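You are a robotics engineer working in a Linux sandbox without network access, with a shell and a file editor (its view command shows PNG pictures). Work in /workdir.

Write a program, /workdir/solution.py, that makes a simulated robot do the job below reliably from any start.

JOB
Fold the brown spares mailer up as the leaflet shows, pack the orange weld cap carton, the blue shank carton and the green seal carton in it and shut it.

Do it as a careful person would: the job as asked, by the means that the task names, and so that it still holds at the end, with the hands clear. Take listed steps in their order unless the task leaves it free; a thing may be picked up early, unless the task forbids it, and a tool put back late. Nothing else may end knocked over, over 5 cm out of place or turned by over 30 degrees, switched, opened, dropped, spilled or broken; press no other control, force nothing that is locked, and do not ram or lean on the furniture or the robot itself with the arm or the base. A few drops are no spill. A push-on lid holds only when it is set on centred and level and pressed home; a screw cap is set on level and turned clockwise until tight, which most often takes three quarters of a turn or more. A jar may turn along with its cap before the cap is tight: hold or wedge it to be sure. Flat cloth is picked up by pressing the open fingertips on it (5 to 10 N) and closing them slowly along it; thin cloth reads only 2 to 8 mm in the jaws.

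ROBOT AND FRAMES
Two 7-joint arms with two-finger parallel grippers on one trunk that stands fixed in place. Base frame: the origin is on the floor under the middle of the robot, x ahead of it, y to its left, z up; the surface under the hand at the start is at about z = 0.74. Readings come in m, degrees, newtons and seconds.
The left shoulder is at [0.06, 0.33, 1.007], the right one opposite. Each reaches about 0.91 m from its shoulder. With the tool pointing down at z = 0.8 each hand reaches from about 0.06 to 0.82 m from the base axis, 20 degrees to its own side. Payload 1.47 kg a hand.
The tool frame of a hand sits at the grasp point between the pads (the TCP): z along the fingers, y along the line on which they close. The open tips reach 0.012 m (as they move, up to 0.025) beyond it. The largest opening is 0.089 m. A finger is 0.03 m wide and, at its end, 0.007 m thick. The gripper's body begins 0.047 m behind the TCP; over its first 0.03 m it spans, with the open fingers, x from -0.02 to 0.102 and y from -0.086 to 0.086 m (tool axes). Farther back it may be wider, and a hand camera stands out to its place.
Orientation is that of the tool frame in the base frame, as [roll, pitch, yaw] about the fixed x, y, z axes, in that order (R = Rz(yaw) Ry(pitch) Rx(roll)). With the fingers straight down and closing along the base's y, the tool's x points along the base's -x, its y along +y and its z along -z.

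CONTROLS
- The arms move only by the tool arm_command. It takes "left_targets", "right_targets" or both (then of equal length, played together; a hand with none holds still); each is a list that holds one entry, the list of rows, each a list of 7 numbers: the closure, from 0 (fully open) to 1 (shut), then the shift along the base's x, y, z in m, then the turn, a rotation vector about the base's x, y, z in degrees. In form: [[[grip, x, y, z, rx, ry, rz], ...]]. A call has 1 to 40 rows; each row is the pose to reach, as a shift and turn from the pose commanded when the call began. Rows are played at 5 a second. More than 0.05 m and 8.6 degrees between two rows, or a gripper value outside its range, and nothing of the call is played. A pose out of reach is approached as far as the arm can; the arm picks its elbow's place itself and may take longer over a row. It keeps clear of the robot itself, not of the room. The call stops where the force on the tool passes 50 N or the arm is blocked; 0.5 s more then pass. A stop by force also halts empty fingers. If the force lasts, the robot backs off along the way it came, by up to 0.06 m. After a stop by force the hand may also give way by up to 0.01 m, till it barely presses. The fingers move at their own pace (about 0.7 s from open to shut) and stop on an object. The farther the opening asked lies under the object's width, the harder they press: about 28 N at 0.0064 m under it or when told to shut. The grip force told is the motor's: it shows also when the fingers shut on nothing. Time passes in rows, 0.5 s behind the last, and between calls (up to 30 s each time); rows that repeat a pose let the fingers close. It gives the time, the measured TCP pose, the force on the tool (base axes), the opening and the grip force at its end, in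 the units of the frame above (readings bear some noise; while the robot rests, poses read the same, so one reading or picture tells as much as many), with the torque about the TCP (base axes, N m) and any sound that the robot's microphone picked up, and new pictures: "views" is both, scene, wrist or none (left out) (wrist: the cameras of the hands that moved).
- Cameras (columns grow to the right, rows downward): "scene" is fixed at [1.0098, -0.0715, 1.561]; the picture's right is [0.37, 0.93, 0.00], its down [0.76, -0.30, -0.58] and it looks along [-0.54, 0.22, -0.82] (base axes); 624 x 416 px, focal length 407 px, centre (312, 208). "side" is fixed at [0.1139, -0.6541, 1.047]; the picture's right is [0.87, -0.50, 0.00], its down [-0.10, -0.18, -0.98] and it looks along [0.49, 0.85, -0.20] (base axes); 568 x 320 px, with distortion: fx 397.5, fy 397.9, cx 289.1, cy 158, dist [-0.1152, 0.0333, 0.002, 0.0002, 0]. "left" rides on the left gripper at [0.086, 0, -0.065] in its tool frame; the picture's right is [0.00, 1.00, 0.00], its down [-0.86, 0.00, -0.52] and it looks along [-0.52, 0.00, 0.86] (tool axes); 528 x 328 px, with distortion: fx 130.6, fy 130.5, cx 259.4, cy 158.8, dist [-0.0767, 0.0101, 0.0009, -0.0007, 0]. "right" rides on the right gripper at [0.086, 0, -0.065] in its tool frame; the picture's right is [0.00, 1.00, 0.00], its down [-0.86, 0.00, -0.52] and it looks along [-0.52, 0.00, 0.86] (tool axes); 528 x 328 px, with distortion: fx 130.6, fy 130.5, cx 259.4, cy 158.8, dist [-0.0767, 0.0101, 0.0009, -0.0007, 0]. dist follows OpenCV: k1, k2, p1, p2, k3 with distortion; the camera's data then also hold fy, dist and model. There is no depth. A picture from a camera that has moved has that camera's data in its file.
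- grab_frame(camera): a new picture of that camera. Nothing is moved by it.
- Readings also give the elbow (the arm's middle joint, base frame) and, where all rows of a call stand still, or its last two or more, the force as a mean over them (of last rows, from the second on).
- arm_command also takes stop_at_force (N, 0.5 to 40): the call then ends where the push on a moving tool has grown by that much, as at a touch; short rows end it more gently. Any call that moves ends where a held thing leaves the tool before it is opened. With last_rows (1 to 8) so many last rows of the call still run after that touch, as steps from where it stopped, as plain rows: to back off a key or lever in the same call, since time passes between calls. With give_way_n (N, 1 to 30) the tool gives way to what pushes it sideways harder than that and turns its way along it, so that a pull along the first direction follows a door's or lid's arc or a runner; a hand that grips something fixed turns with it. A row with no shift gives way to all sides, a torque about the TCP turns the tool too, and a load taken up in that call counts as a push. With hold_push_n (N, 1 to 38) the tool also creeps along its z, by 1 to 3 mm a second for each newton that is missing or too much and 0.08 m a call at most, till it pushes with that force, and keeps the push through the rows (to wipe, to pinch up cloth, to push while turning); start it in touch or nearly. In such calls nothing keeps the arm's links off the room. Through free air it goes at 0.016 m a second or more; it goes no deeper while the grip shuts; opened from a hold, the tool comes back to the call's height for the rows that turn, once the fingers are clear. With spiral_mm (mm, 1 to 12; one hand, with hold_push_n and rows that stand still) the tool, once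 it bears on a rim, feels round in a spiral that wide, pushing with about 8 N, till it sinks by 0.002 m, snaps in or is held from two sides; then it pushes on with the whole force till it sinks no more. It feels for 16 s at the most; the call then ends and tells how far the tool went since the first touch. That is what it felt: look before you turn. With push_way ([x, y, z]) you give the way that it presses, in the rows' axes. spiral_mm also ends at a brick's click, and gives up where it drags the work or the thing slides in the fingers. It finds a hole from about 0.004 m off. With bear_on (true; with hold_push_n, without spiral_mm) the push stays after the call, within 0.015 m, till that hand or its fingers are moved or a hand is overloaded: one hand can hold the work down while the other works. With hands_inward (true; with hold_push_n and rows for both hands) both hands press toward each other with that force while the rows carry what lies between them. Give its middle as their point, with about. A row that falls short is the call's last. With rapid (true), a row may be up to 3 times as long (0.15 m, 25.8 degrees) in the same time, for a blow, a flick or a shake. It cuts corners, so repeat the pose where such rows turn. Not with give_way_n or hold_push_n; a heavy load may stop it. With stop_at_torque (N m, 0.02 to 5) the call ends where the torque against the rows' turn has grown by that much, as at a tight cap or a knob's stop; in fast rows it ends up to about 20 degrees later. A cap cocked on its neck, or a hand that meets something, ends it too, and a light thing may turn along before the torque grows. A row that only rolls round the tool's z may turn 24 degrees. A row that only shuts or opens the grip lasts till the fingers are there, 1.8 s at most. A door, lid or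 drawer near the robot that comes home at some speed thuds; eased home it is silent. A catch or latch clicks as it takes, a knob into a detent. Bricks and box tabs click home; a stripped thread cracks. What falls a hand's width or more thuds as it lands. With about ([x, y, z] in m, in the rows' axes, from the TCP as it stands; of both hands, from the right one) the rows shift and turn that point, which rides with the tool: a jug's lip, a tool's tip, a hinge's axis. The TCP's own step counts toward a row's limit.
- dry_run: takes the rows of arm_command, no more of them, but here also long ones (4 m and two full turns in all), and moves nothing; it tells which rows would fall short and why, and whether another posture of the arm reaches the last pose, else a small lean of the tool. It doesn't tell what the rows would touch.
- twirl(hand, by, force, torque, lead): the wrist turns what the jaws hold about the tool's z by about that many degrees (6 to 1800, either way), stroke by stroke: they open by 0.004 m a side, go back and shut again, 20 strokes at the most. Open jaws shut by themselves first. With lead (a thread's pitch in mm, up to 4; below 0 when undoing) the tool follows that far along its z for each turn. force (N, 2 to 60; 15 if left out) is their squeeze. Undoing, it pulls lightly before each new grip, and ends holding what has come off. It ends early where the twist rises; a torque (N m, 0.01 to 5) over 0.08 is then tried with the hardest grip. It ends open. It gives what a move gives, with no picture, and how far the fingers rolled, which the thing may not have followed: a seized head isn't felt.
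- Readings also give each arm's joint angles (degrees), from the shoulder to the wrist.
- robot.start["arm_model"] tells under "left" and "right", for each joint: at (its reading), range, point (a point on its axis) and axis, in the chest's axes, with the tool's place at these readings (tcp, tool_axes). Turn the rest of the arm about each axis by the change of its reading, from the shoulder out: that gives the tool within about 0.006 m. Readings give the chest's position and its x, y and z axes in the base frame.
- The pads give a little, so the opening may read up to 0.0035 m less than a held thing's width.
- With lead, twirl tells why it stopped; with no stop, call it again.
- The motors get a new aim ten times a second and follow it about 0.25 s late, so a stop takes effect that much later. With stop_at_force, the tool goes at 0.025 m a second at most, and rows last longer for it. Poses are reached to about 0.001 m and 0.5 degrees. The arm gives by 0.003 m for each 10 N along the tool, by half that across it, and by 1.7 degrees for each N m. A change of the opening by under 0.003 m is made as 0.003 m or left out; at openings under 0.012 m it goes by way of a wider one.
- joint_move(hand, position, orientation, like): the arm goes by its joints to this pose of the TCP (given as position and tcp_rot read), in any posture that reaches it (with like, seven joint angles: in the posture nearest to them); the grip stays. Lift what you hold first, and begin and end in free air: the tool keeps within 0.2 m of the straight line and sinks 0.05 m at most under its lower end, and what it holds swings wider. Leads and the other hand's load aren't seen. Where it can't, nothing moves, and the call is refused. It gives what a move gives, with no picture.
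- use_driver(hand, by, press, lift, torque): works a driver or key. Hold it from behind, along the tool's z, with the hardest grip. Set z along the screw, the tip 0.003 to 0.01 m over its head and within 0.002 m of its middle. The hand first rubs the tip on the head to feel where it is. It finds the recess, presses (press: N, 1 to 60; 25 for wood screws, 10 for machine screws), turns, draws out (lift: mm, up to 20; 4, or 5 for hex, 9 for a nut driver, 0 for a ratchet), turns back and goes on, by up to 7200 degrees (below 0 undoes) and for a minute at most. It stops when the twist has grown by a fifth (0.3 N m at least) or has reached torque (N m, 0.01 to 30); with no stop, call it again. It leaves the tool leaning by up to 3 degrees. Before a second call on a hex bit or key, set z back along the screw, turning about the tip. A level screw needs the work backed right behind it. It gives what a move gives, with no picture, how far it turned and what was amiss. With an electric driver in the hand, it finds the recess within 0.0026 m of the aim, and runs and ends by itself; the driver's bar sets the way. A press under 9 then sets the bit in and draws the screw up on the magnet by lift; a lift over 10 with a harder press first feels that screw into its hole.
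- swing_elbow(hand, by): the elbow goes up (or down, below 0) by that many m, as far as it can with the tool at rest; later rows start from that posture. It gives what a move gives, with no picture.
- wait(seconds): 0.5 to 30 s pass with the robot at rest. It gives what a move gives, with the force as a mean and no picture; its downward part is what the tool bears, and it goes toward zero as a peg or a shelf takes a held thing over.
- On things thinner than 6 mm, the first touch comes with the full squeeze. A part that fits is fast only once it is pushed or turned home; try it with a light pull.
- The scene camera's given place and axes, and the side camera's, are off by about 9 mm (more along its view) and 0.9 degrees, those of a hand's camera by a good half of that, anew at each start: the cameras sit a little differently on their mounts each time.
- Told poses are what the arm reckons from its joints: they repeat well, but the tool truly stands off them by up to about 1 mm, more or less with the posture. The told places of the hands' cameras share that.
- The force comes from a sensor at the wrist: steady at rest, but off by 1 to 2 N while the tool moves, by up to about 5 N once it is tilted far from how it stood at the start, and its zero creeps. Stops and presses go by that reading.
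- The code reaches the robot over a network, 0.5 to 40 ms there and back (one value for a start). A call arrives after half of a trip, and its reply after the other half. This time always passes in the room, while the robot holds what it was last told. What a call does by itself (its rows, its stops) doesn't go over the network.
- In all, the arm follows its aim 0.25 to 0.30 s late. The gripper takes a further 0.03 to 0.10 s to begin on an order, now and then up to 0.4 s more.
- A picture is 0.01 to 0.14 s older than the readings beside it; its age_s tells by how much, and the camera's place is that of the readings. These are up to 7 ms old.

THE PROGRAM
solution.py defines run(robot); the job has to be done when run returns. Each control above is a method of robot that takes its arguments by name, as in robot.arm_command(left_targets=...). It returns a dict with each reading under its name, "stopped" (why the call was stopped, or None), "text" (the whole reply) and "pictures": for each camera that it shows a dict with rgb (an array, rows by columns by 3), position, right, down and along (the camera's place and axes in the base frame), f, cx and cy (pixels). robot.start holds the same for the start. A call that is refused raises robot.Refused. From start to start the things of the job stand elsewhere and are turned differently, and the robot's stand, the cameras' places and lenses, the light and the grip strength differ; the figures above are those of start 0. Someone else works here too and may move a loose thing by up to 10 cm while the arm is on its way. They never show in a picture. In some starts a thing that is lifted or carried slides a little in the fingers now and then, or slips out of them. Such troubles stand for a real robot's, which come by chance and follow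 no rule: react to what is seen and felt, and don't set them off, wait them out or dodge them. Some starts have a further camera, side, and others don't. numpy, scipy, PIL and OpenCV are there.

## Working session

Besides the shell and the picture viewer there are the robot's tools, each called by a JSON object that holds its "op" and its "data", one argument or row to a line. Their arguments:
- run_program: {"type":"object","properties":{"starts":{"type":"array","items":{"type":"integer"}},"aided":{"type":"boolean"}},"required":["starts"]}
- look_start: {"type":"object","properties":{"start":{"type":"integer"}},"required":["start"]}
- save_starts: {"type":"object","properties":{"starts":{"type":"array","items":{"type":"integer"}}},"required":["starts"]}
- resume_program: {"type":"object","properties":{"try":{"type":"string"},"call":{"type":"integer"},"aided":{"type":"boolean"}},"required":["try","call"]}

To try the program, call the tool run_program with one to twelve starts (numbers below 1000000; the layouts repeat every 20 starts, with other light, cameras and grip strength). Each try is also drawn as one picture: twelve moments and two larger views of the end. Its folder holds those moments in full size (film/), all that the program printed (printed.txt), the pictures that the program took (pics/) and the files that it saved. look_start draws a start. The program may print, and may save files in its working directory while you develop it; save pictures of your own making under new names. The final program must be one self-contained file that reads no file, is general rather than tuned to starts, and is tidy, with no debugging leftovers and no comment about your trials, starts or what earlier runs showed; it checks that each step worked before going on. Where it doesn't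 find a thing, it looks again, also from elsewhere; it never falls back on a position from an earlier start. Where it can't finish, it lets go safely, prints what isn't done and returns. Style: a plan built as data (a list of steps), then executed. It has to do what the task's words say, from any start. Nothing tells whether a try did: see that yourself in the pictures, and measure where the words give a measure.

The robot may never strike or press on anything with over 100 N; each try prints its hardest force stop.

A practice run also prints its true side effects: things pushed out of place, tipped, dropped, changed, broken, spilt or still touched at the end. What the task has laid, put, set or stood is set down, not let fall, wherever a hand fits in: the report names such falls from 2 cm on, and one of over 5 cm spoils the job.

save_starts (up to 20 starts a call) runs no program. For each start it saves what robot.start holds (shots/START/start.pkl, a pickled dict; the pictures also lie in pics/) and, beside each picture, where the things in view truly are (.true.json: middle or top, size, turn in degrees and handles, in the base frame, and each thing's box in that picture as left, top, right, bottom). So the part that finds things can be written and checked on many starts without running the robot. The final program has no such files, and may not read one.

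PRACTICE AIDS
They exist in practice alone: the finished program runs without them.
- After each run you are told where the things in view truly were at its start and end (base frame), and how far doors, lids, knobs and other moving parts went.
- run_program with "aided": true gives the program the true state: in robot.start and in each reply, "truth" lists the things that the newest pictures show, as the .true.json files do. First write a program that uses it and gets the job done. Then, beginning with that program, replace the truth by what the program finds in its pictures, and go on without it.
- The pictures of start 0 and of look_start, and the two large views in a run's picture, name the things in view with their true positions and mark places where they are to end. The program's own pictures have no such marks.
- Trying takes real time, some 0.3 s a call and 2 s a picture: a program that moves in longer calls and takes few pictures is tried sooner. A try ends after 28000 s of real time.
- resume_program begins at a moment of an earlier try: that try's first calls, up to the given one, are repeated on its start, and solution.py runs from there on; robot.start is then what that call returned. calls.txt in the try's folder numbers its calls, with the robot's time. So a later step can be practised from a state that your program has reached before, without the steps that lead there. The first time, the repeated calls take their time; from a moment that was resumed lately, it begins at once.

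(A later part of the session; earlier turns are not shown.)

View /workdir/v/s0_scene.png

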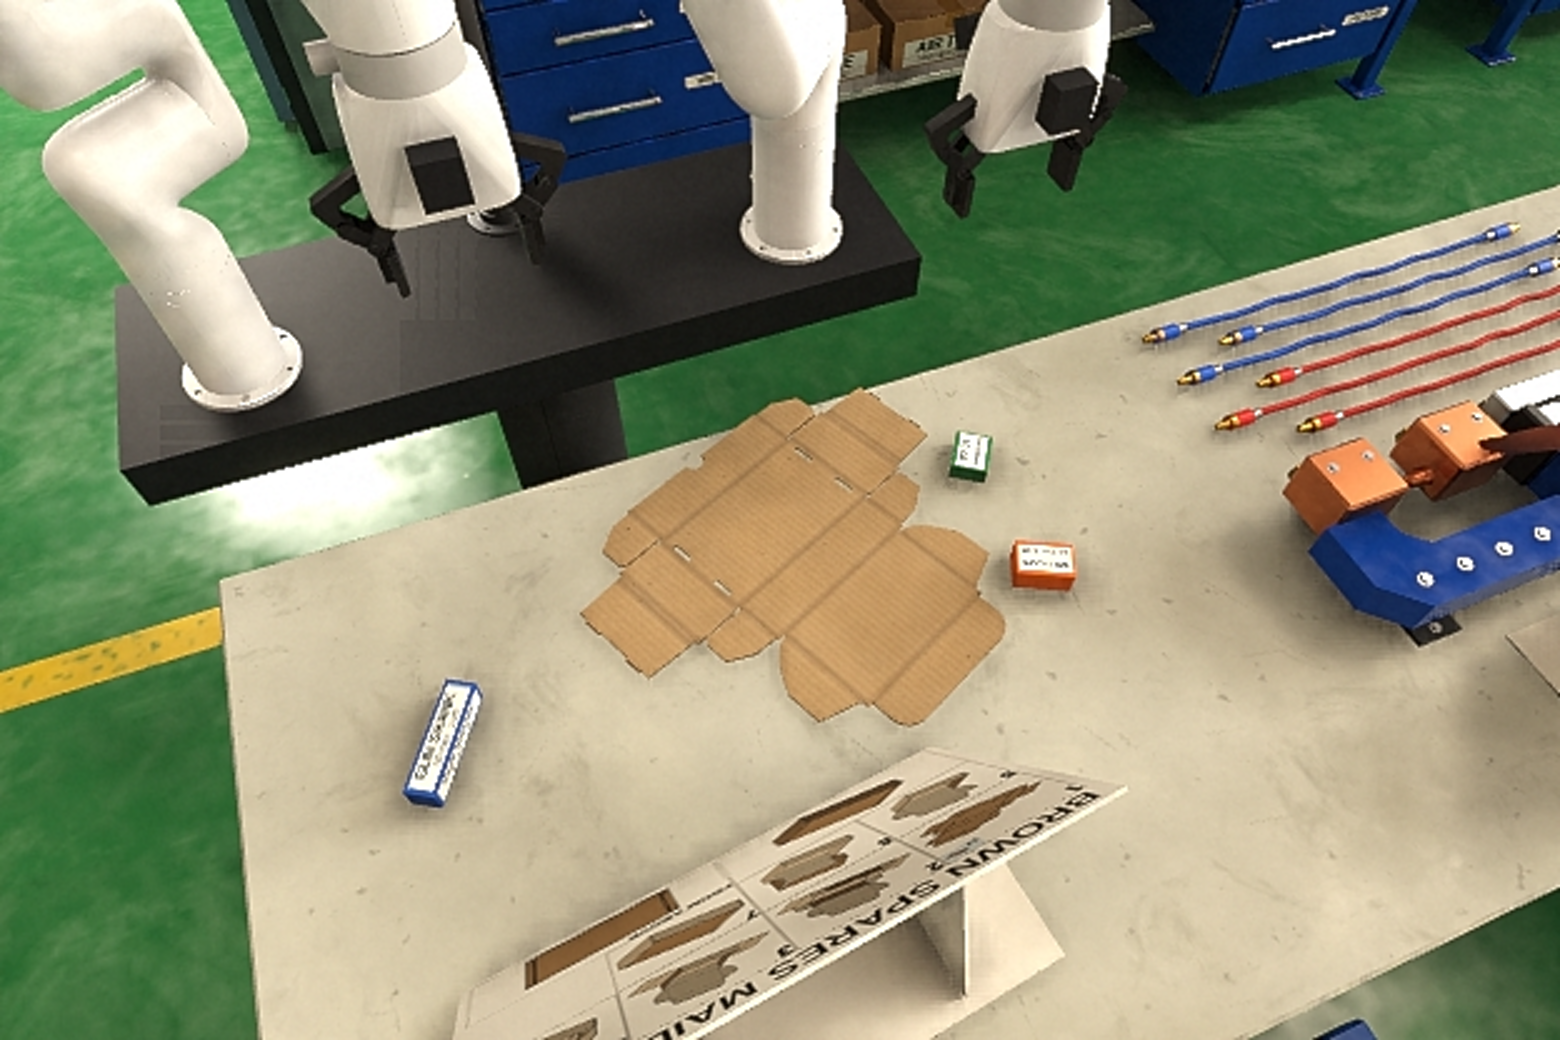

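View /workdir/v/s0_side.png

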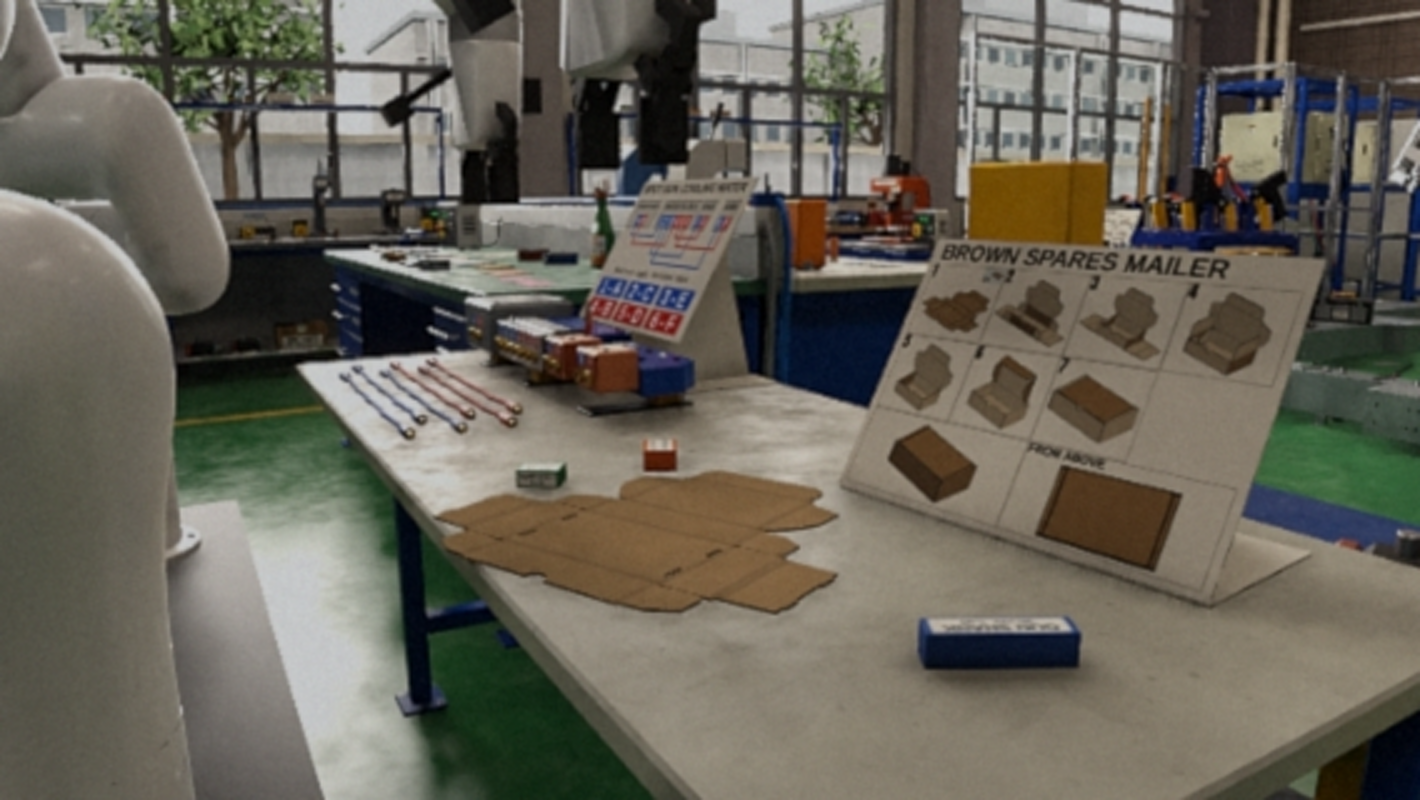

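View /workdir/v/all0.png

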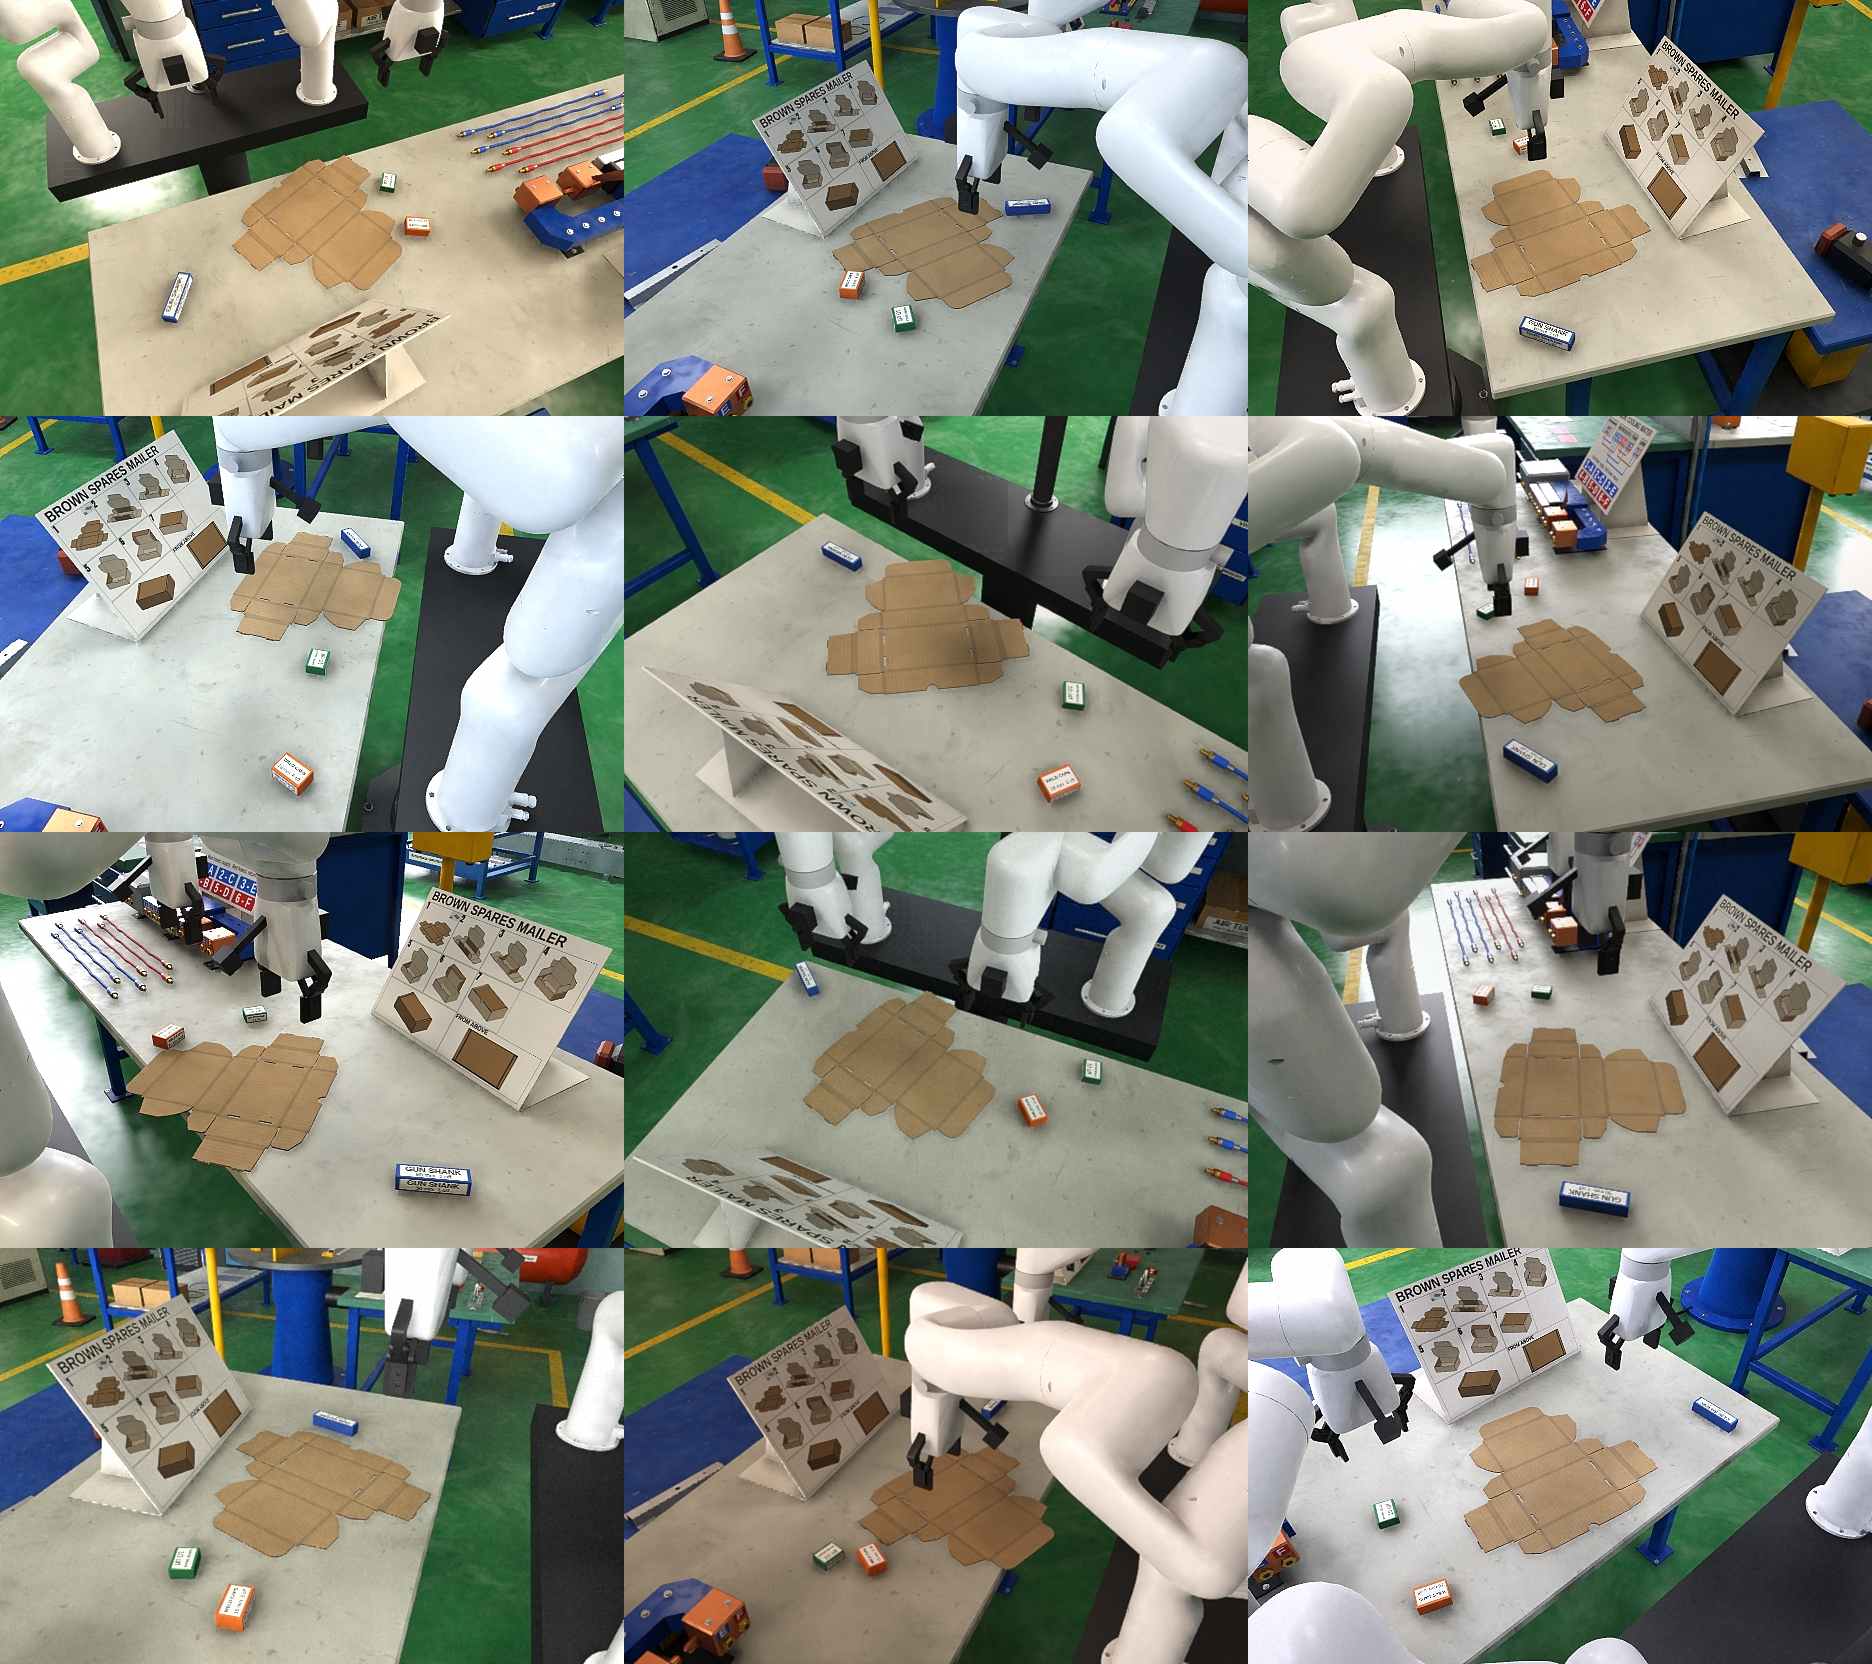

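```bash
cd /workdir; python3 -c "
import pickle,cv2,numpy as np
S=[pickle.load(open(f'shots/{i}/start.pkl','rb')) for i in range(20)]
im=S[6]['pictures']['scene']['rgb'][50:290,360:624,::-1]
cv2.imwrite('v/leaf.png',cv2.resize(im,None,fx=5,fy=5,interpolation=cv2.INTER_LANCZOS4))
"

```

```text
(no output)
```

View /workdir/v/leaf.png

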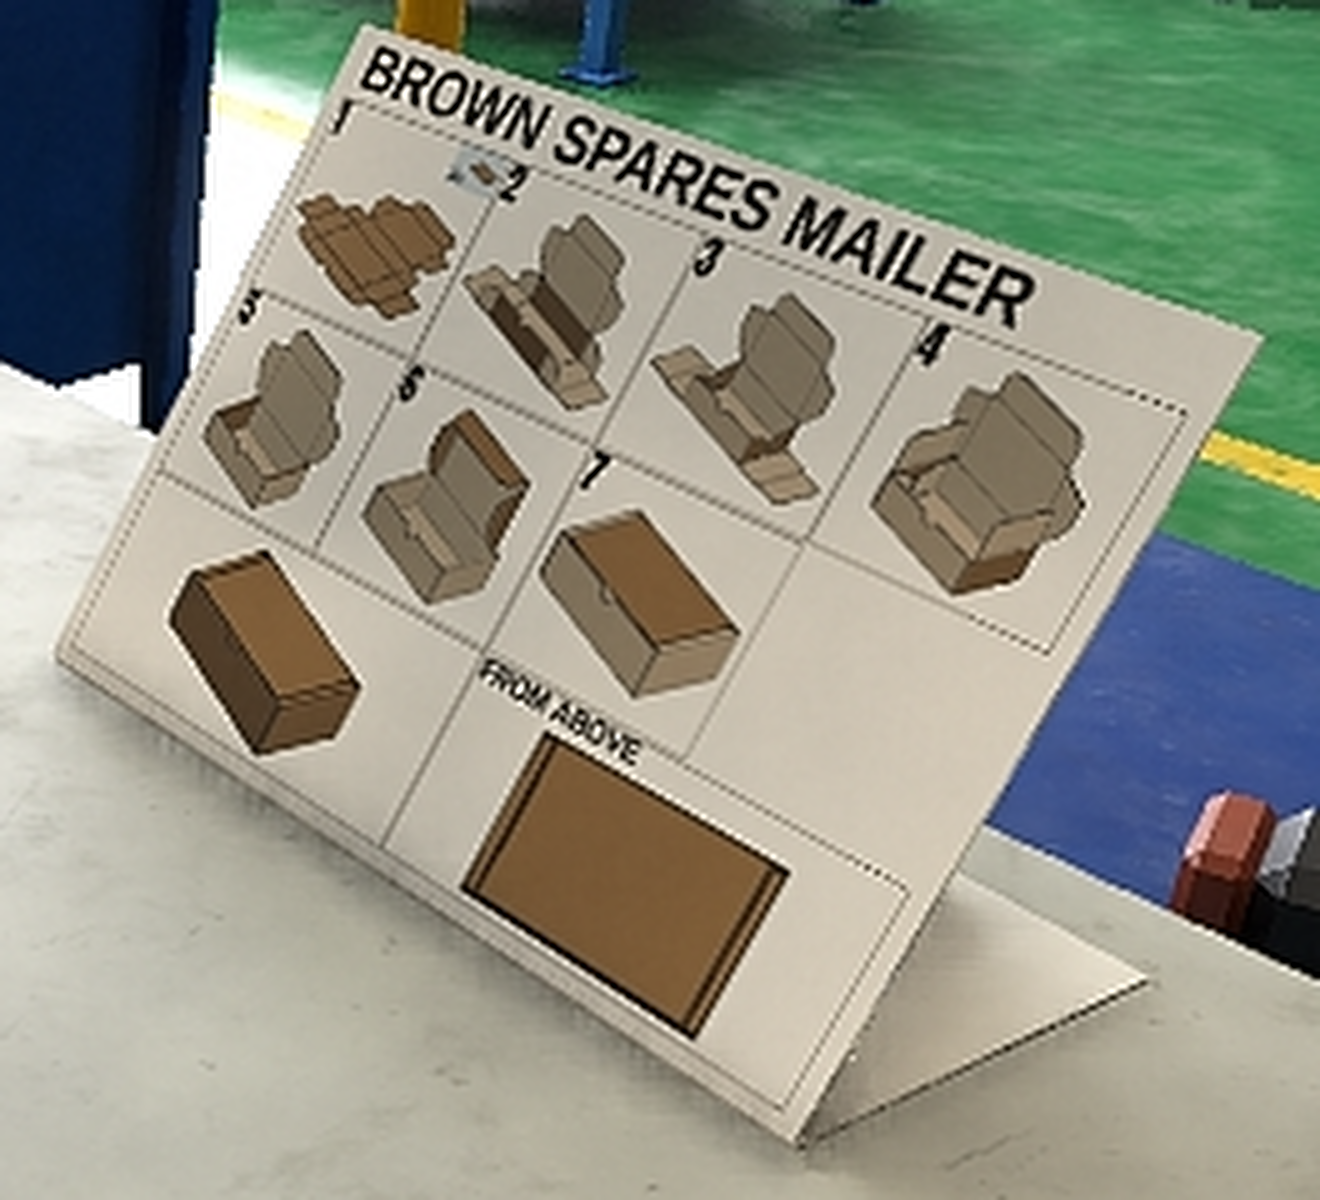

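View /workdir/v/all1.png

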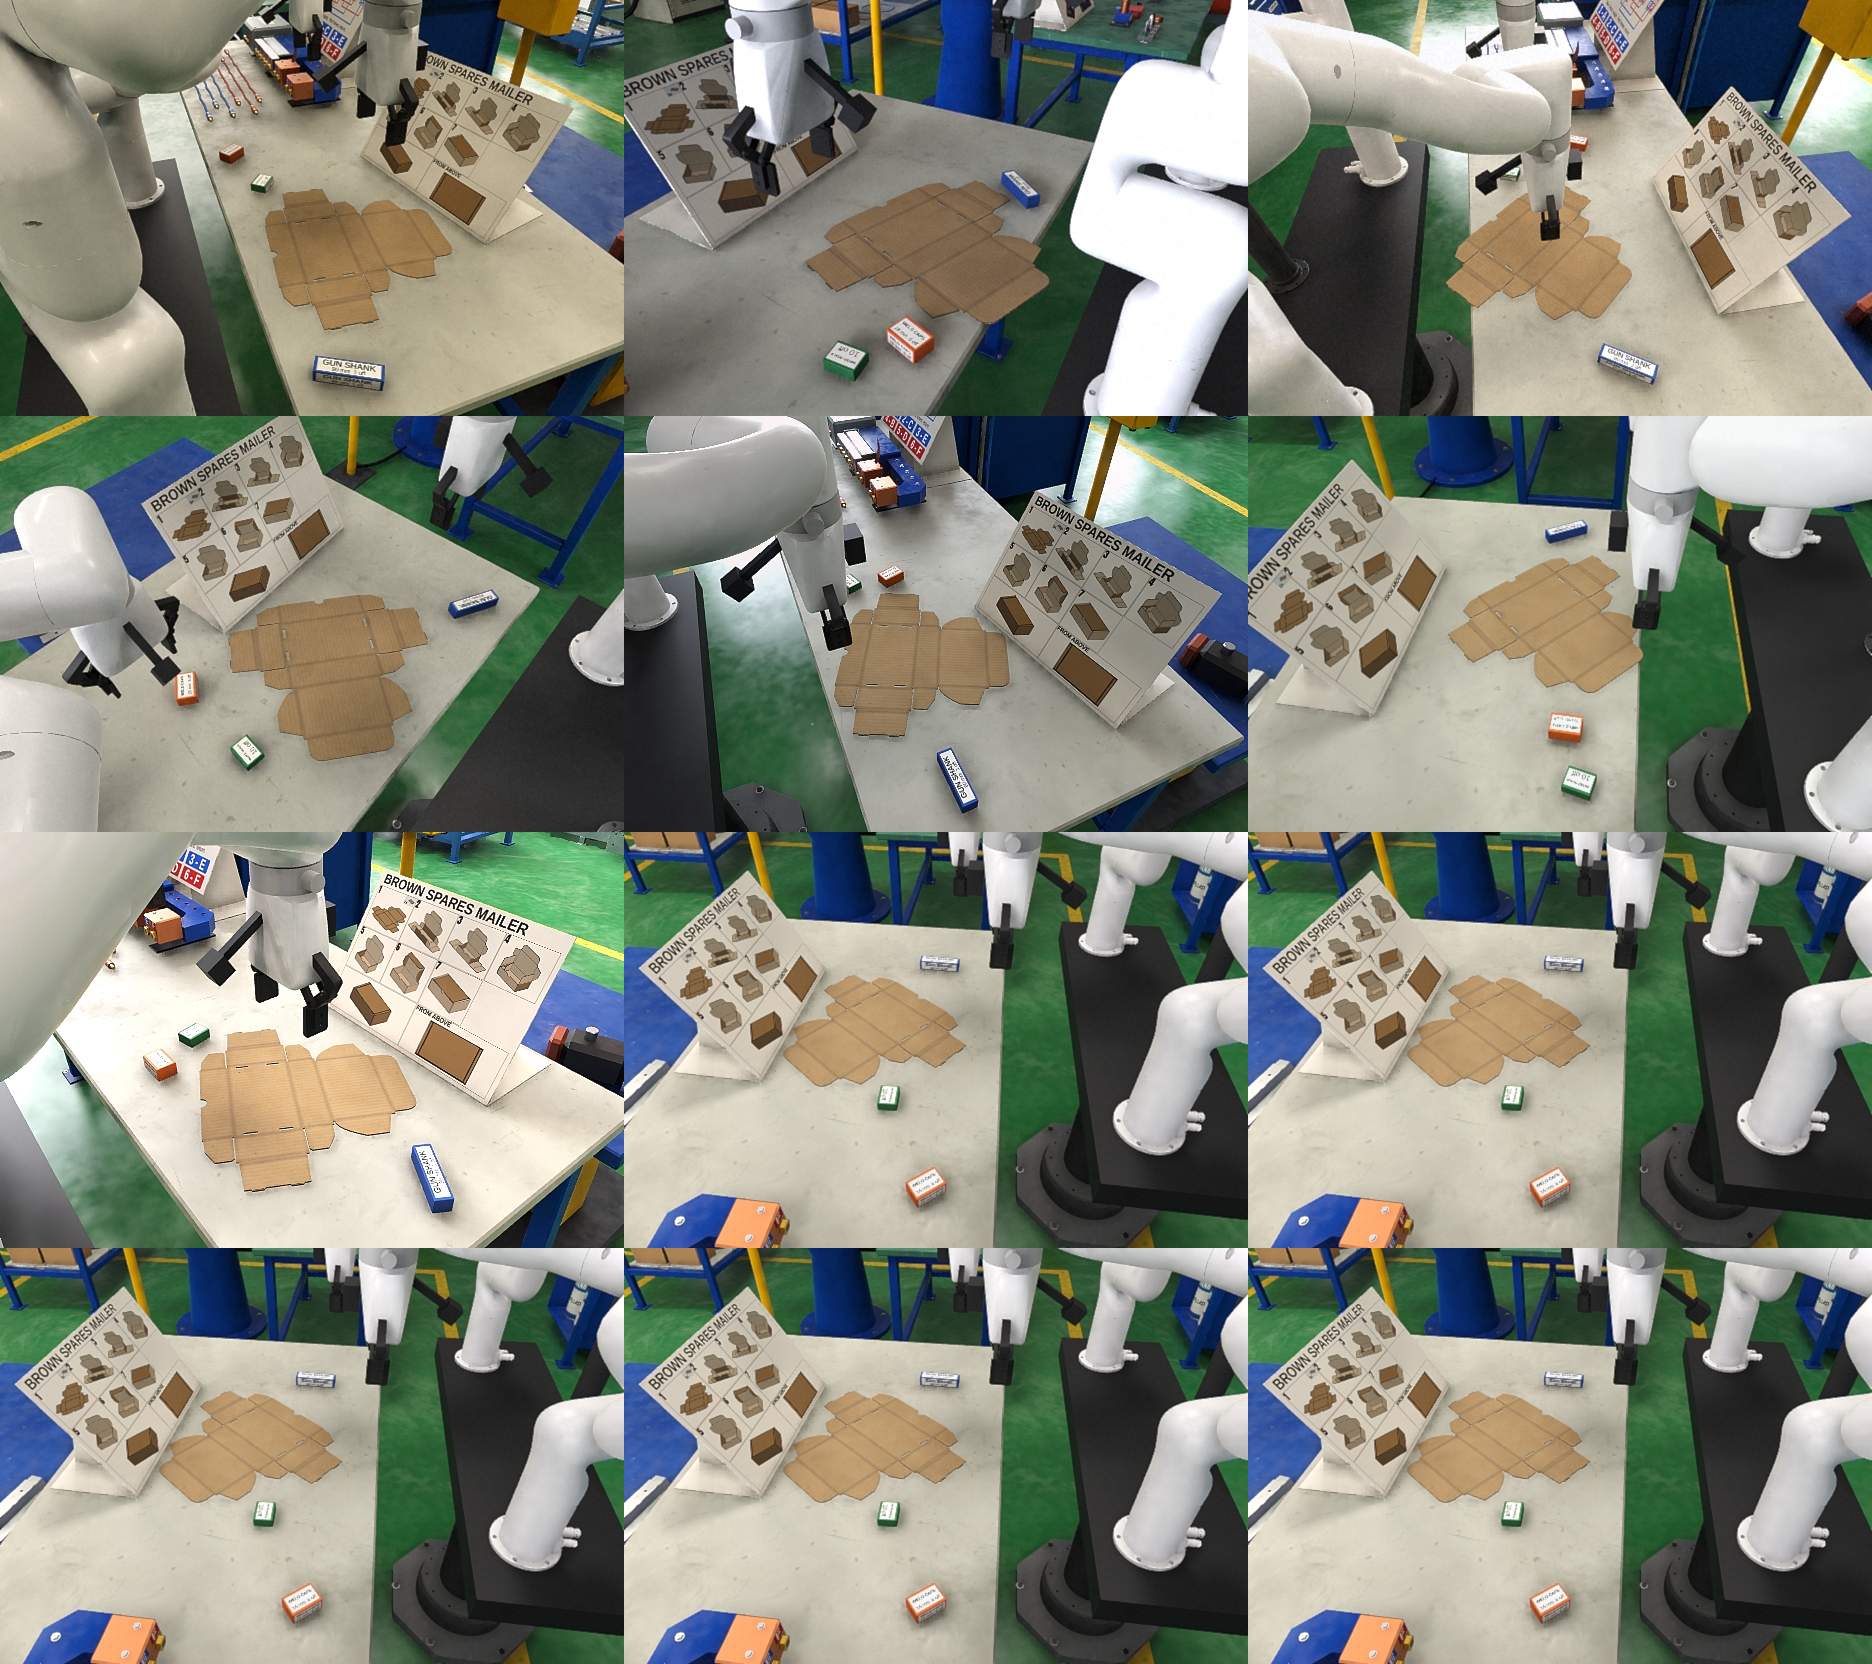

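```bash
cd /workdir; cat > geo.py <<'E'
import json,numpy as np,collections
acc=collections.defaultdict(list)
for i in range(20):
    T={}
    for c in ['scene','left','right','side']:
        d=json.load(open(f'/workdir/shots/{i}/pics/000_{c}.true.json'))
        for t in d['things']: T[t['name']]=t
    m=T['brown spares mailer']
    l=np.array(T['brown spares mailer left inner wall']['handles'][0]) if 'brown spares mailer left inner wall' in T else None
    r=np.array(T['brown spares mailer right inner wall']['handles'][0]) if 'brown spares mailer right inner wall' in T else None
    a=np.radians(m['yaw'])
    if l is not None and r is not None: a=np.arctan2(*(r-l)[[1,0]])
    R=np.array([[np.cos(a),-np.sin(a),0],[np.sin(a),np.cos(a),0],[0,0,1]])
    c=np.array(m['centre'])
    for n,t in T.items():
        if 'mailer ' in n:
            for k in ['centre','pivot','top']:
                if k in t: acc[n[20:],k].append(R.T@(np.array(t[k])-c))
            if 'handles' in t: acc[n[20:],'h'].append(R.T@(np.array(t['handles'][0])-c))
            if 'axis' in t: acc[n[20:],'axis'].append(R.T@(np.array(t['axis']))/1000)
            if 'shut_open' in t: acc[n[20:],'so'].append(np.array(t['shut_open']+[t['now']])/1000)
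for k in sorted(acc): print(k,len(acc[k]),np.round(np.mean(acc[k],0)*1000,1),np.round(np.std(acc[k],0)*1000,1))
E
python3 geo.py
```

```text
('back wall', 'axis') 14 [ 1. -0.  0.] [0. 0. 0.]
('back wall', 'centre') 14 [ 0.  79.6  0. ] [0.5 0.4 0. ]
('back wall', 'pivot') 14 [-0.  54.1  0. ] [0.5 0.4 0. ]
('back wall', 'so') 14 [90.  0.  0.] [0. 0. 0.]
('front wall', 'axis') 11 [-1.  0.  0.] [0. 0. 0.]
('front wall', 'centre') 11 [ -0.2 -79.3   0. ] [0.5 0.5 0. ]
('front wall', 'pivot') 11 [ -0.3 -54.1   0. ] [0.4 0.5 0. ]
('front wall', 'so') 11 [90.  0.  0.] [0. 0. 0.]
('inside', 'top') 20 [-0.  4.  2.] [0.5 0.4 0. ]
('left back ear', 'axis') 16 [0. 1. 0.] [0. 0. 0.]
('left back ear', 'centre') 16 [-113.2   78.4    0. ] [0.5 0.6 0. ]
('left back ear', 'h') 16 [-131.7   74.4    0. ] [0.5 0.7 0. ]
('left back ear', 'pivot') 16 [-89.9  80.4   0. ] [0.6 0.7 0. ]
('left back ear', 'so') 16 [90.  0.  0.] [0. 0. 0.]
('left front ear', 'axis') 15 [0. 1. 0.] [0. 0. 0.]
('left front ear', 'centre') 15 [-113.5  -78.     0. ] [0.6 0.7 0. ]
('left front ear', 'h') 15 [-131.9  -74.1    0. ] [0.7 0.6 0. ]
('left front ear', 'pivot') 15 [-89.9 -80.2   0. ] [0.6 0.6 0. ]
('left front ear', 'so') 15 [90.  0.  0.] [0. 0. 0.]
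('left inner wall', 'axis') 17 [0. 1. 0.] [0. 0. 0.]
('left inner wall', 'centre') 17 [-1.761e+02  1.000e-01  0.000e+00] [0.4 0.8 0. ]
('left inner wall', 'h') 17 [-193.4    0.2    0. ] [0.4 0.9 0. ]
('left inner wall', 'pivot') 17 [-151.     0.2    0. ] [0.4 0.8 0. ]
('left inner wall', 'so') 17 [90.  0.  0.] [0. 0. 0.]
('left lid wing', 'axis') 13 [0. 1. 0.] [0. 0. 0.]
('left lid wing', 'centre') 13 [-100.2  158.9    0. ] [0.8 0.6 0. ]
('left lid wing', 'h') 13 [-115.9  170.4    0. ] [0.7 0.5 0. ]
('left lid wing', 'pivot') 13 [-81.9 155.9   0. ] [0.8 0.5 0. ]
('left lid wing', 'so') 13 [90.  0.  0.] [0. 0. 0.]
('left outer wall', 'axis') 15 [0. 1. 0.] [0. 0. 0.]
('left outer wall', 'centre') 15 [-1.191e+02  1.000e-01  0.000e+00] [0.4 0.7 0. ]
('left outer wall', 'pivot') 15 [-93.3   0.1   0. ] [0.3 0.6 0. ]
('left outer wall', 'so') 15 [90.  0.  0.] [0. 0. 0.]
('left wall top', 'axis') 17 [0. 1. 0.] [0. 0. 0.]
('left wall top', 'centre') 17 [-147.9    0.2    0. ] [0.5 0.7 0. ]
('left wall top', 'pivot') 17 [-144.3    0.3    0. ] [0.4 0.6 0. ]
('left wall top', 'so') 17 [90.  0.  0.] [0. 0. 0.]
('lid', 'axis') 13 [ 1. -0.  0.] [0. 0. 0.]
('lid', 'centre') 13 [  0.4 157.5   0. ] [0.7 0.3 0. ]
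('lid', 'pivot') 13 [1.000e-01 1.051e+02 0.000e+00] [0.7 0.4 0. ]
('lid', 'so') 13 [90.  0.  0.] [0. 0. 0.]
('right back ear', 'axis') 15 [-0. -1.  0.] [0. 0. 0.]
('right back ear', 'centre') 15 [113.5  78.    0. ] [0.6 0.7 0. ]
('right back ear', 'h') 15 [132.2  74.2   0. ] [0.5 0.8 0. ]
('right back ear', 'pivot') 15 [90.1 80.2  0. ] [0.5 0.4 0. ]
('right back ear', 'so') 15 [90.  0.  0.] [0. 0. 0.]
('right front ear', 'axis') 10 [-0. -1.  0.] [0. 0. 0.]
('right front ear', 'centre') 10 [113.2 -78.4   0. ] [0.6 0.6 0. ]
('right front ear', 'h') 10 [131.8 -74.6   0. ] [0.5 0.6 0. ]
('right front ear', 'pivot') 10 [ 89.7 -80.4   0. ] [0.4 0.6 0. ]
('right front ear', 'so') 10 [90.  0.  0.] [0. 0. 0.]
('right inner wall', 'axis') 12 [-0. -1.  0.] [0. 0. 0.]
('right inner wall', 'centre') 12 [176.4  -0.2   0. ] [0.4 0.7 0. ]
('right inner wall', 'h') 12 [193.6  -0.2   0. ] [0.4 0.6 0. ]
('right inner wall', 'pivot') 12 [ 1.513e+02 -1.000e-01  0.000e+00] [0.5 0.6 0. ]
('right inner wall', 'so') 12 [90.  0.  0.] [0. 0. 0.]
('right lid wing', 'axis') 15 [-0. -1.  0.] [0. 0. 0.]
('right lid wing', 'centre') 15 [100.5 158.5   0. ] [0.7 0.6 0. ]
('right lid wing', 'h') 15 [116.  170.2   0. ] [0.9 0.5 0. ]
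('right lid wing', 'pivot') 15 [ 82.2 155.7   0. ] [0.8 0.6 0. ]
('right lid wing', 'so') 15 [90.  0.  0.] [0. 0. 0.]
('right outer wall', 'axis') 13 [-0. -1.  0.] [0. 0. 0.]
('right outer wall', 'centre') 13 [119.1  -0.3   0. ] [0.5 0.6 0. ]
('right outer wall', 'pivot') 13 [93.4 -0.2  0. ] [0.4 0.6 0. ]
('right outer wall', 'so') 13 [90.  0.  0.] [0. 0. 0.]
('right wall top', 'axis') 13 [-0. -1.  0.] [0. 0. 0.]
('right wall top', 'centre') 13 [148.   -0.4   0. ] [0.4 0.7 0. ]
('right wall top', 'pivot') 13 [144.5  -0.3   0. ] [0.5 0.7 0. ]
('right wall top', 'so') 13 [90.  0.  0.] [0. 0. 0.]
('tuck flap', 'axis') 9 [ 1. -0.  0.] [0. 0. 0.]
('tuck flap', 'centre') 9 [  0.5 231.8   0. ] [1.3 0.3 0. ]
('tuck flap', 'h') 9 [2.000e-01 2.459e+02 0.000e+00] [1.2 0.4 0. ]
('tuck flap', 'pivot') 9 [2.000e-01 2.097e+02 0.000e+00] [1.2 0.5 0. ]
('tuck flap', 'so') 9 [90.  0.  0.] [0. 0. 0.]
```

```bash
cd /workdir; mkdir -p src; cat > src/ex1.py <<'E'
import numpy as np, cv2, json, pickle, os, sys, time
from scipy.spatial.transform import Rotation as Ro, Slerp

def pose(r,h):
    return np.array(r[h+'_position']), Ro.from_euler('xyz',r[h+'_tcp_rot'],degrees=True)
class W:
    def __init__(s,robot):
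        s.rb=robot; s.r=robot.start
        s.cmd={h:pose(s.r,h) for h in('left','right')}
        s.g={'left':0,'right':0}
    def go(s,h,p,R,g=None,views=None,**k):
        p0,R0=s.cmd[h]; p=np.array(p,float)
        if g is None: g=s.g[h]
        rv=(R*R0.inv()).as_rotvec(degrees=True)
        n=int(max(2,np.ceil(np.linalg.norm(p-p0)/.04),np.ceil(np.linalg.norm(rv)/8)))
        rows=[[g,*((p-p0)*(i/n)),*(rv*i/n)] for i in range(1,n+1)]
        a={h+'_targets':[rows]}
        if views: a['views']=views
        s.r=s.rb.arm_command(**a,**k)
        s.cmd[h]=(p,R); s.g[h]=g
        if s.r['stopped']: print('STOP',s.r['stopped']); s.cmd[h]=pose(s.r,h)
        return s.r
def down(yaw=0,pitch=0):
    return Ro.from_euler('z',yaw,degrees=True)*Ro.from_euler('y',pitch,degrees=True)*Ro.from_euler('xyz',[180,0,180],degrees=True)
def run(robot):
    print(os.getcwd(),os.listdir('.'),sys.version, os.path.exists('/workdir/src'))
    print([k for k in robot.start]); print(dir(robot))
    print(robot.start.get('truth'))
    w=W(robot); out=[]
    def shot(c):
        r=robot.grab_frame(camera=c); out.append((c,r['pictures'][c],w.r['text'],r.get('truth')))
    # start 8: mailer at 0.339,0.031 yaw -106
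    w.go('left',[0.35,0.45,1.0],down())
    for p in ([0.40,0.0,0.93],[0.33,-0.1,0.83],[0.33,0.12,0.83],[0.45,-0.1,0.83],[0.47,0.08,0.83],[0.55,0.0,0.83]):
        w.go('right',p,down(0,15)); shot('right')
    print(w.r['text'])
    w.go('right',[0.6,-0.05,0.93],down(0,-20)); shot('right')
    print(w.r['text'])
    w.go('right',[0.35,-0.2,0.9],down(0,0)); 
    for g in (0,0.3,0.6,0.9,1.0):
        w.go('right',[0.35,-0.2,0.9],down(0,0),g); w.go('right',[0.35,-0.2,0.9],down(0,0),g); print(g,w.r['right_grip_width']); shot('scene'); shot('right'); shot('side')
    w.go('right',[0.35,-0.2,0.9],down(90,0)); 
    for g in (0,0.3,0.6,0.9,1.0):
        w.go('right',[0.35,-0.2,0.9],down(90,0),g); w.go('right',[0.35,-0.2,0.9],down(90,0),g); print(g,w.r['right_grip_width']); shot('scene'); shot('side')
    print(w.r['text'])
    pickle.dump(out,open('out.pkl','wb'))
E
cp src/ex1.py solution.py
```

```text
(no output)
```

{"op": "run_program", "data": {
  "starts": [8],
  "aided": true
}}

```text
start 8: the program ran to its end; ended at 41 s after 62 calls; force stops 0; side effects: none; picture: runs/002_start8/film.png
truly, at the start (base frame, m): brown spares mailer middle [0.339, 0.031, 0.741], turned -106.0 degrees; orange weld cap carton middle [0.26, 0.4, 0.753], turned 61.0 degrees; brown spares mailer inside top [0.343, 0.03, 0.743], turned -106.0 degrees; blue shank carton middle [0.33, -0.254, 0.753], turned 153.0 degrees; green seal carton middle [0.405, 0.382, 0.75], turned 154.0 degrees; brown spares mailer right back ear middle [0.382, -0.1, 0.741], turned to 0.0 degrees (shut 90.0, open 0.0); brown spares mailer left inner wall middle [0.388, 0.2, 0.741], turned to 0.0 degrees (shut 90.0, open 0.0); brown spares mailer back wall middle [0.415, 0.009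, 0.741], turned to -0.0 degrees (shut 90.0, open 0.0); brown spares mailer right outer wall middle [0.306, -0.083, 0.741], turned to -0.0 degrees (shut 90.0, open 0.0); brown spares mailer right lid wing middle [0.463, -0.11, 0.741], turned to 0.0 degrees (shut 90.0, open 0.0); brown spares mailer right wall top middle [0.297, -0.111, 0.741], turned to 0.0 degrees (shut 90.0, open 0.0); brown spares mailer lid middle [0.49, -0.013, 0.741], turned to -0.0 degrees (shut 90.0, open 0.0); brown spares mailer left wall top middle [0.38, 0.173, 0.741], turned to 0.0 degrees (shut 90.0, open 0.0); brown spares mailer right inner wall middle [0.289, -0.138, 0.741], turned to 0.0 degrees (shut 90.0, open 0.0); brown spares mailer right front ear middle [0.232, -0.056, 0.741], turned to -0.0 degrees (shut 90.0, open 0.0); brown spares mailer front wall middle [0.263, 0.053, 0.741], turned to 0.0 degrees (shut 90.0, open 0.0)
truly, at the end (base frame, m): brown spares mailer middle [0.339, 0.031, 0.741], turned -106.0 degrees; orange weld cap carton middle [0.26, 0.4, 0.753], turned 61.0 degrees; brown spares mailer inside top [0.343, 0.03, 0.743], turned -106.0 degrees; blue shank carton middle [0.33, -0.254, 0.753], turned 153.0 degrees; green seal carton middle [0.405, 0.382, 0.75], turned 154.0 degrees; brown spares mailer right inner wall middle [0.289, -0.138, 0.741], turned to 0.0 degrees (shut 90.0, open 0.0); brown spares mailer right wall top middle [0.297, -0.111, 0.741], turned to 0.0 degrees (shut 90.0, open 0.0); brown spares mailer right back ear middle [0.382, -0.1, 0.741], turned to 0.0 degrees (shut 90.0, open 0.0); brown spares mailer right outer wall middle [0.306, -0.083, 0.741], turned to -0.0 degrees (shut 90.0, open 0.0); brown spares mailer right lid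 wing middle [0.463, -0.11, 0.741], turned to 0.0 degrees (shut 90.0, open 0.0); brown spares mailer right front ear middle [0.232, -0.056, 0.741], turned to -0.0 degrees (shut 90.0, open 0.0); brown spares mailer back wall middle [0.415, 0.009, 0.741], turned to -0.0 degrees (shut 90.0, open 0.0); brown spares mailer lid middle [0.49, -0.013, 0.741], turned to -0.0 degrees (shut 90.0, open 0.0); red hose coupler middle [0.38, 0.61, 0.748], turned 0.0 degrees; blue hose coupler middle [0.31, 0.61, 0.748], turned 0.0 degrees; brown spares mailer front wall middle [0.263, 0.053, 0.741], turned to 0.0 degrees (shut 90.0, open 0.0)
truly, parts that move: brown spares mailer right back ear turns from 90 (shut) to 0 (open) degrees: 0 at the start, 0 to 0 on the way, 0 at the end; brown spares mailer left inner wall turns from 90 (shut) to 0 (open) degrees: 0 at the start, 0 to 0 on the way, 0 at the end; brown spares mailer back wall turns from 90 (shut) to 0 (open) degrees: -0 at the start, -0 to -0 on the way, -0 at the end; brown spares mailer right outer wall turns from 90 (shut) to 0 (open) degrees: -0 at the start, -0 to -0 on the way, -0 at the end; brown spares mailer right lid wing turns from 90 (shut) to 0 (open) degrees: 0 at the start, 0 to 0 on the way, 0 at the end; brown spares mailer right wall top turns from 90 (shut) to 0 (open) degrees: 0 at the start, 0 to 0 on the way, 0 at the end; brown spares mailer lid turns from 90 (shut) to 0 (open) degrees: -0 at the start, -0 to -0 on the way, -0 at the end; brown spares mailer left wall top turns from 90 (shut) to 0 (open) degrees: 0 at the start, 0 to 0 on the way, 0 at the end
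.0, 'shut_open': [90.0, 0.0]}]
t: 10.7
left_position: [0.3499, 0.45, 0.9998]
left_tcp_rot: [-180.0, 0.0, -180.0]
left_ft_force: [0.1, -0.1, 0.1]
left_ft_torque: [0.01, 0.03, -0.01]
left_grip_width: 0.0887
left_grip_force: 0.1
left_joint angles: [42.0, -52.9, -46.6, 138.2, -35.6, 85.1, -167.1]
left_elbow: [-0.0719, 0.4998, 1.2131]
right_position: [0.55, 0.0007, 0.8299]
right_tcp_rot: [179.7, -15.0, -179.7]
right_ft_force: [0.0, 0.2, -0.1]
right_ft_torque: [-0.02, 0.03, 0.02]
right_grip_width: 0.0887
right_grip_force: 0.0
right_joint angles: [30.0, 42.1, 1.5, 77.9, 7.2, 73.0, -151.9]
right_elbow: [0.2629, -0.2111, 1.189]
right joints allow a turn about the tool's z of: [350.0, -30.0]
chest position: [0.0, 0.0, 1.0071]
chest axes: [[1.0, 0.0, 0.0], [0.0, 1.0, 0.0], [0.0, 0.0, 1.0]]
t: 12.3
left_position: [0.3499, 0.45, 0.9999]
left_tcp_rot: [-180.0, 0.0, -180.0]
left_ft_force: [0.1, -0.2, 0.2]
left_ft_torque: [0.03, 0.03, 0.0]
left_grip_width: 0.0887
left_grip_force: 0.0
left_joint angles: [42.0, -52.8, -46.6, 138.1, -35.5, 85.2, -167.2]
left_elbow: [-0.0719, 0.4998, 1.2131]
right_position: [0.5999, -0.0504, 0.9296]
right_tcp_rot: [-179.8, 19.9, -179.8]
right_ft_force: [-0.7, -0.1, 0.1]
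right_ft_torque: [0.02, -0.1, -0.01]
right_grip_width: 0.0887
right_grip_force: 0.0
right_joint angles: [35.8, 17.2, -6.4, 107.4, -12.8, 38.9, -141.4]
right_elbow: [0.1741, -0.255, 1.2709]
right joints allow a turn about the tool's z of: [360.0, -40.0]
chest position: [0.0, 0.0, 1.0071]
chest axes: [[1.0, -0.0001, 0.0], [0.0001, 1.0, 0.0], [0.0, 0.0, 1.0]]
0 0.0887
0.3 0.062
0.6 0.036
0.9 0.008
1.0 0.0
0 0.0887
0.3 0.0628
0.6 0.0355
0.9 0.0095
1.0 0.0
t: 40.6
left_position: [0.3498, 0.45, 0.9999]
left_tcp_rot: [-180.0, 0.0, -180.0]
left_ft_force: [0.0, -0.1, 0.1]
left_mean force: [0.11, -0.07, 0.05]
left_ft_torque: [0.03, 0.02, 0.01]
left_grip_width: 0.0887
left_grip_force: 0.0
left_joint angles: [41.9, -52.9, -46.6, 138.2, -35.5, 85.2, -167.2]
left_elbow: [-0.0719, 0.4998, 1.2131]
right_position: [0.3492, -0.1996, 0.9003]
right_tcp_rot: [180.0, -0.1, -95.8]
right_ft_force: [-0.4, 0.1, 0.0]
right_mean force: [-0.19, -0.03, 0.02]
right_ft_torque: [-0.02, -0.06, -0.01]
right_grip_width: 0.0
right_grip_force: 18.1
right_joint angles: [128.9, -115.6, -54.2, 143.5, -77.2, 131.5, -175.3]
right_elbow: [0.267, -0.5191, 0.908]
right joints allow a turn about the tool's z of: [360.0, 0.0]
chest position: [0.0, 0.0, 1.0071]
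chest axes: [[1.0, 0.0, 0.0], [0.0, 1.0, 0.0], [0.0, 0.0, 1.0]]
```

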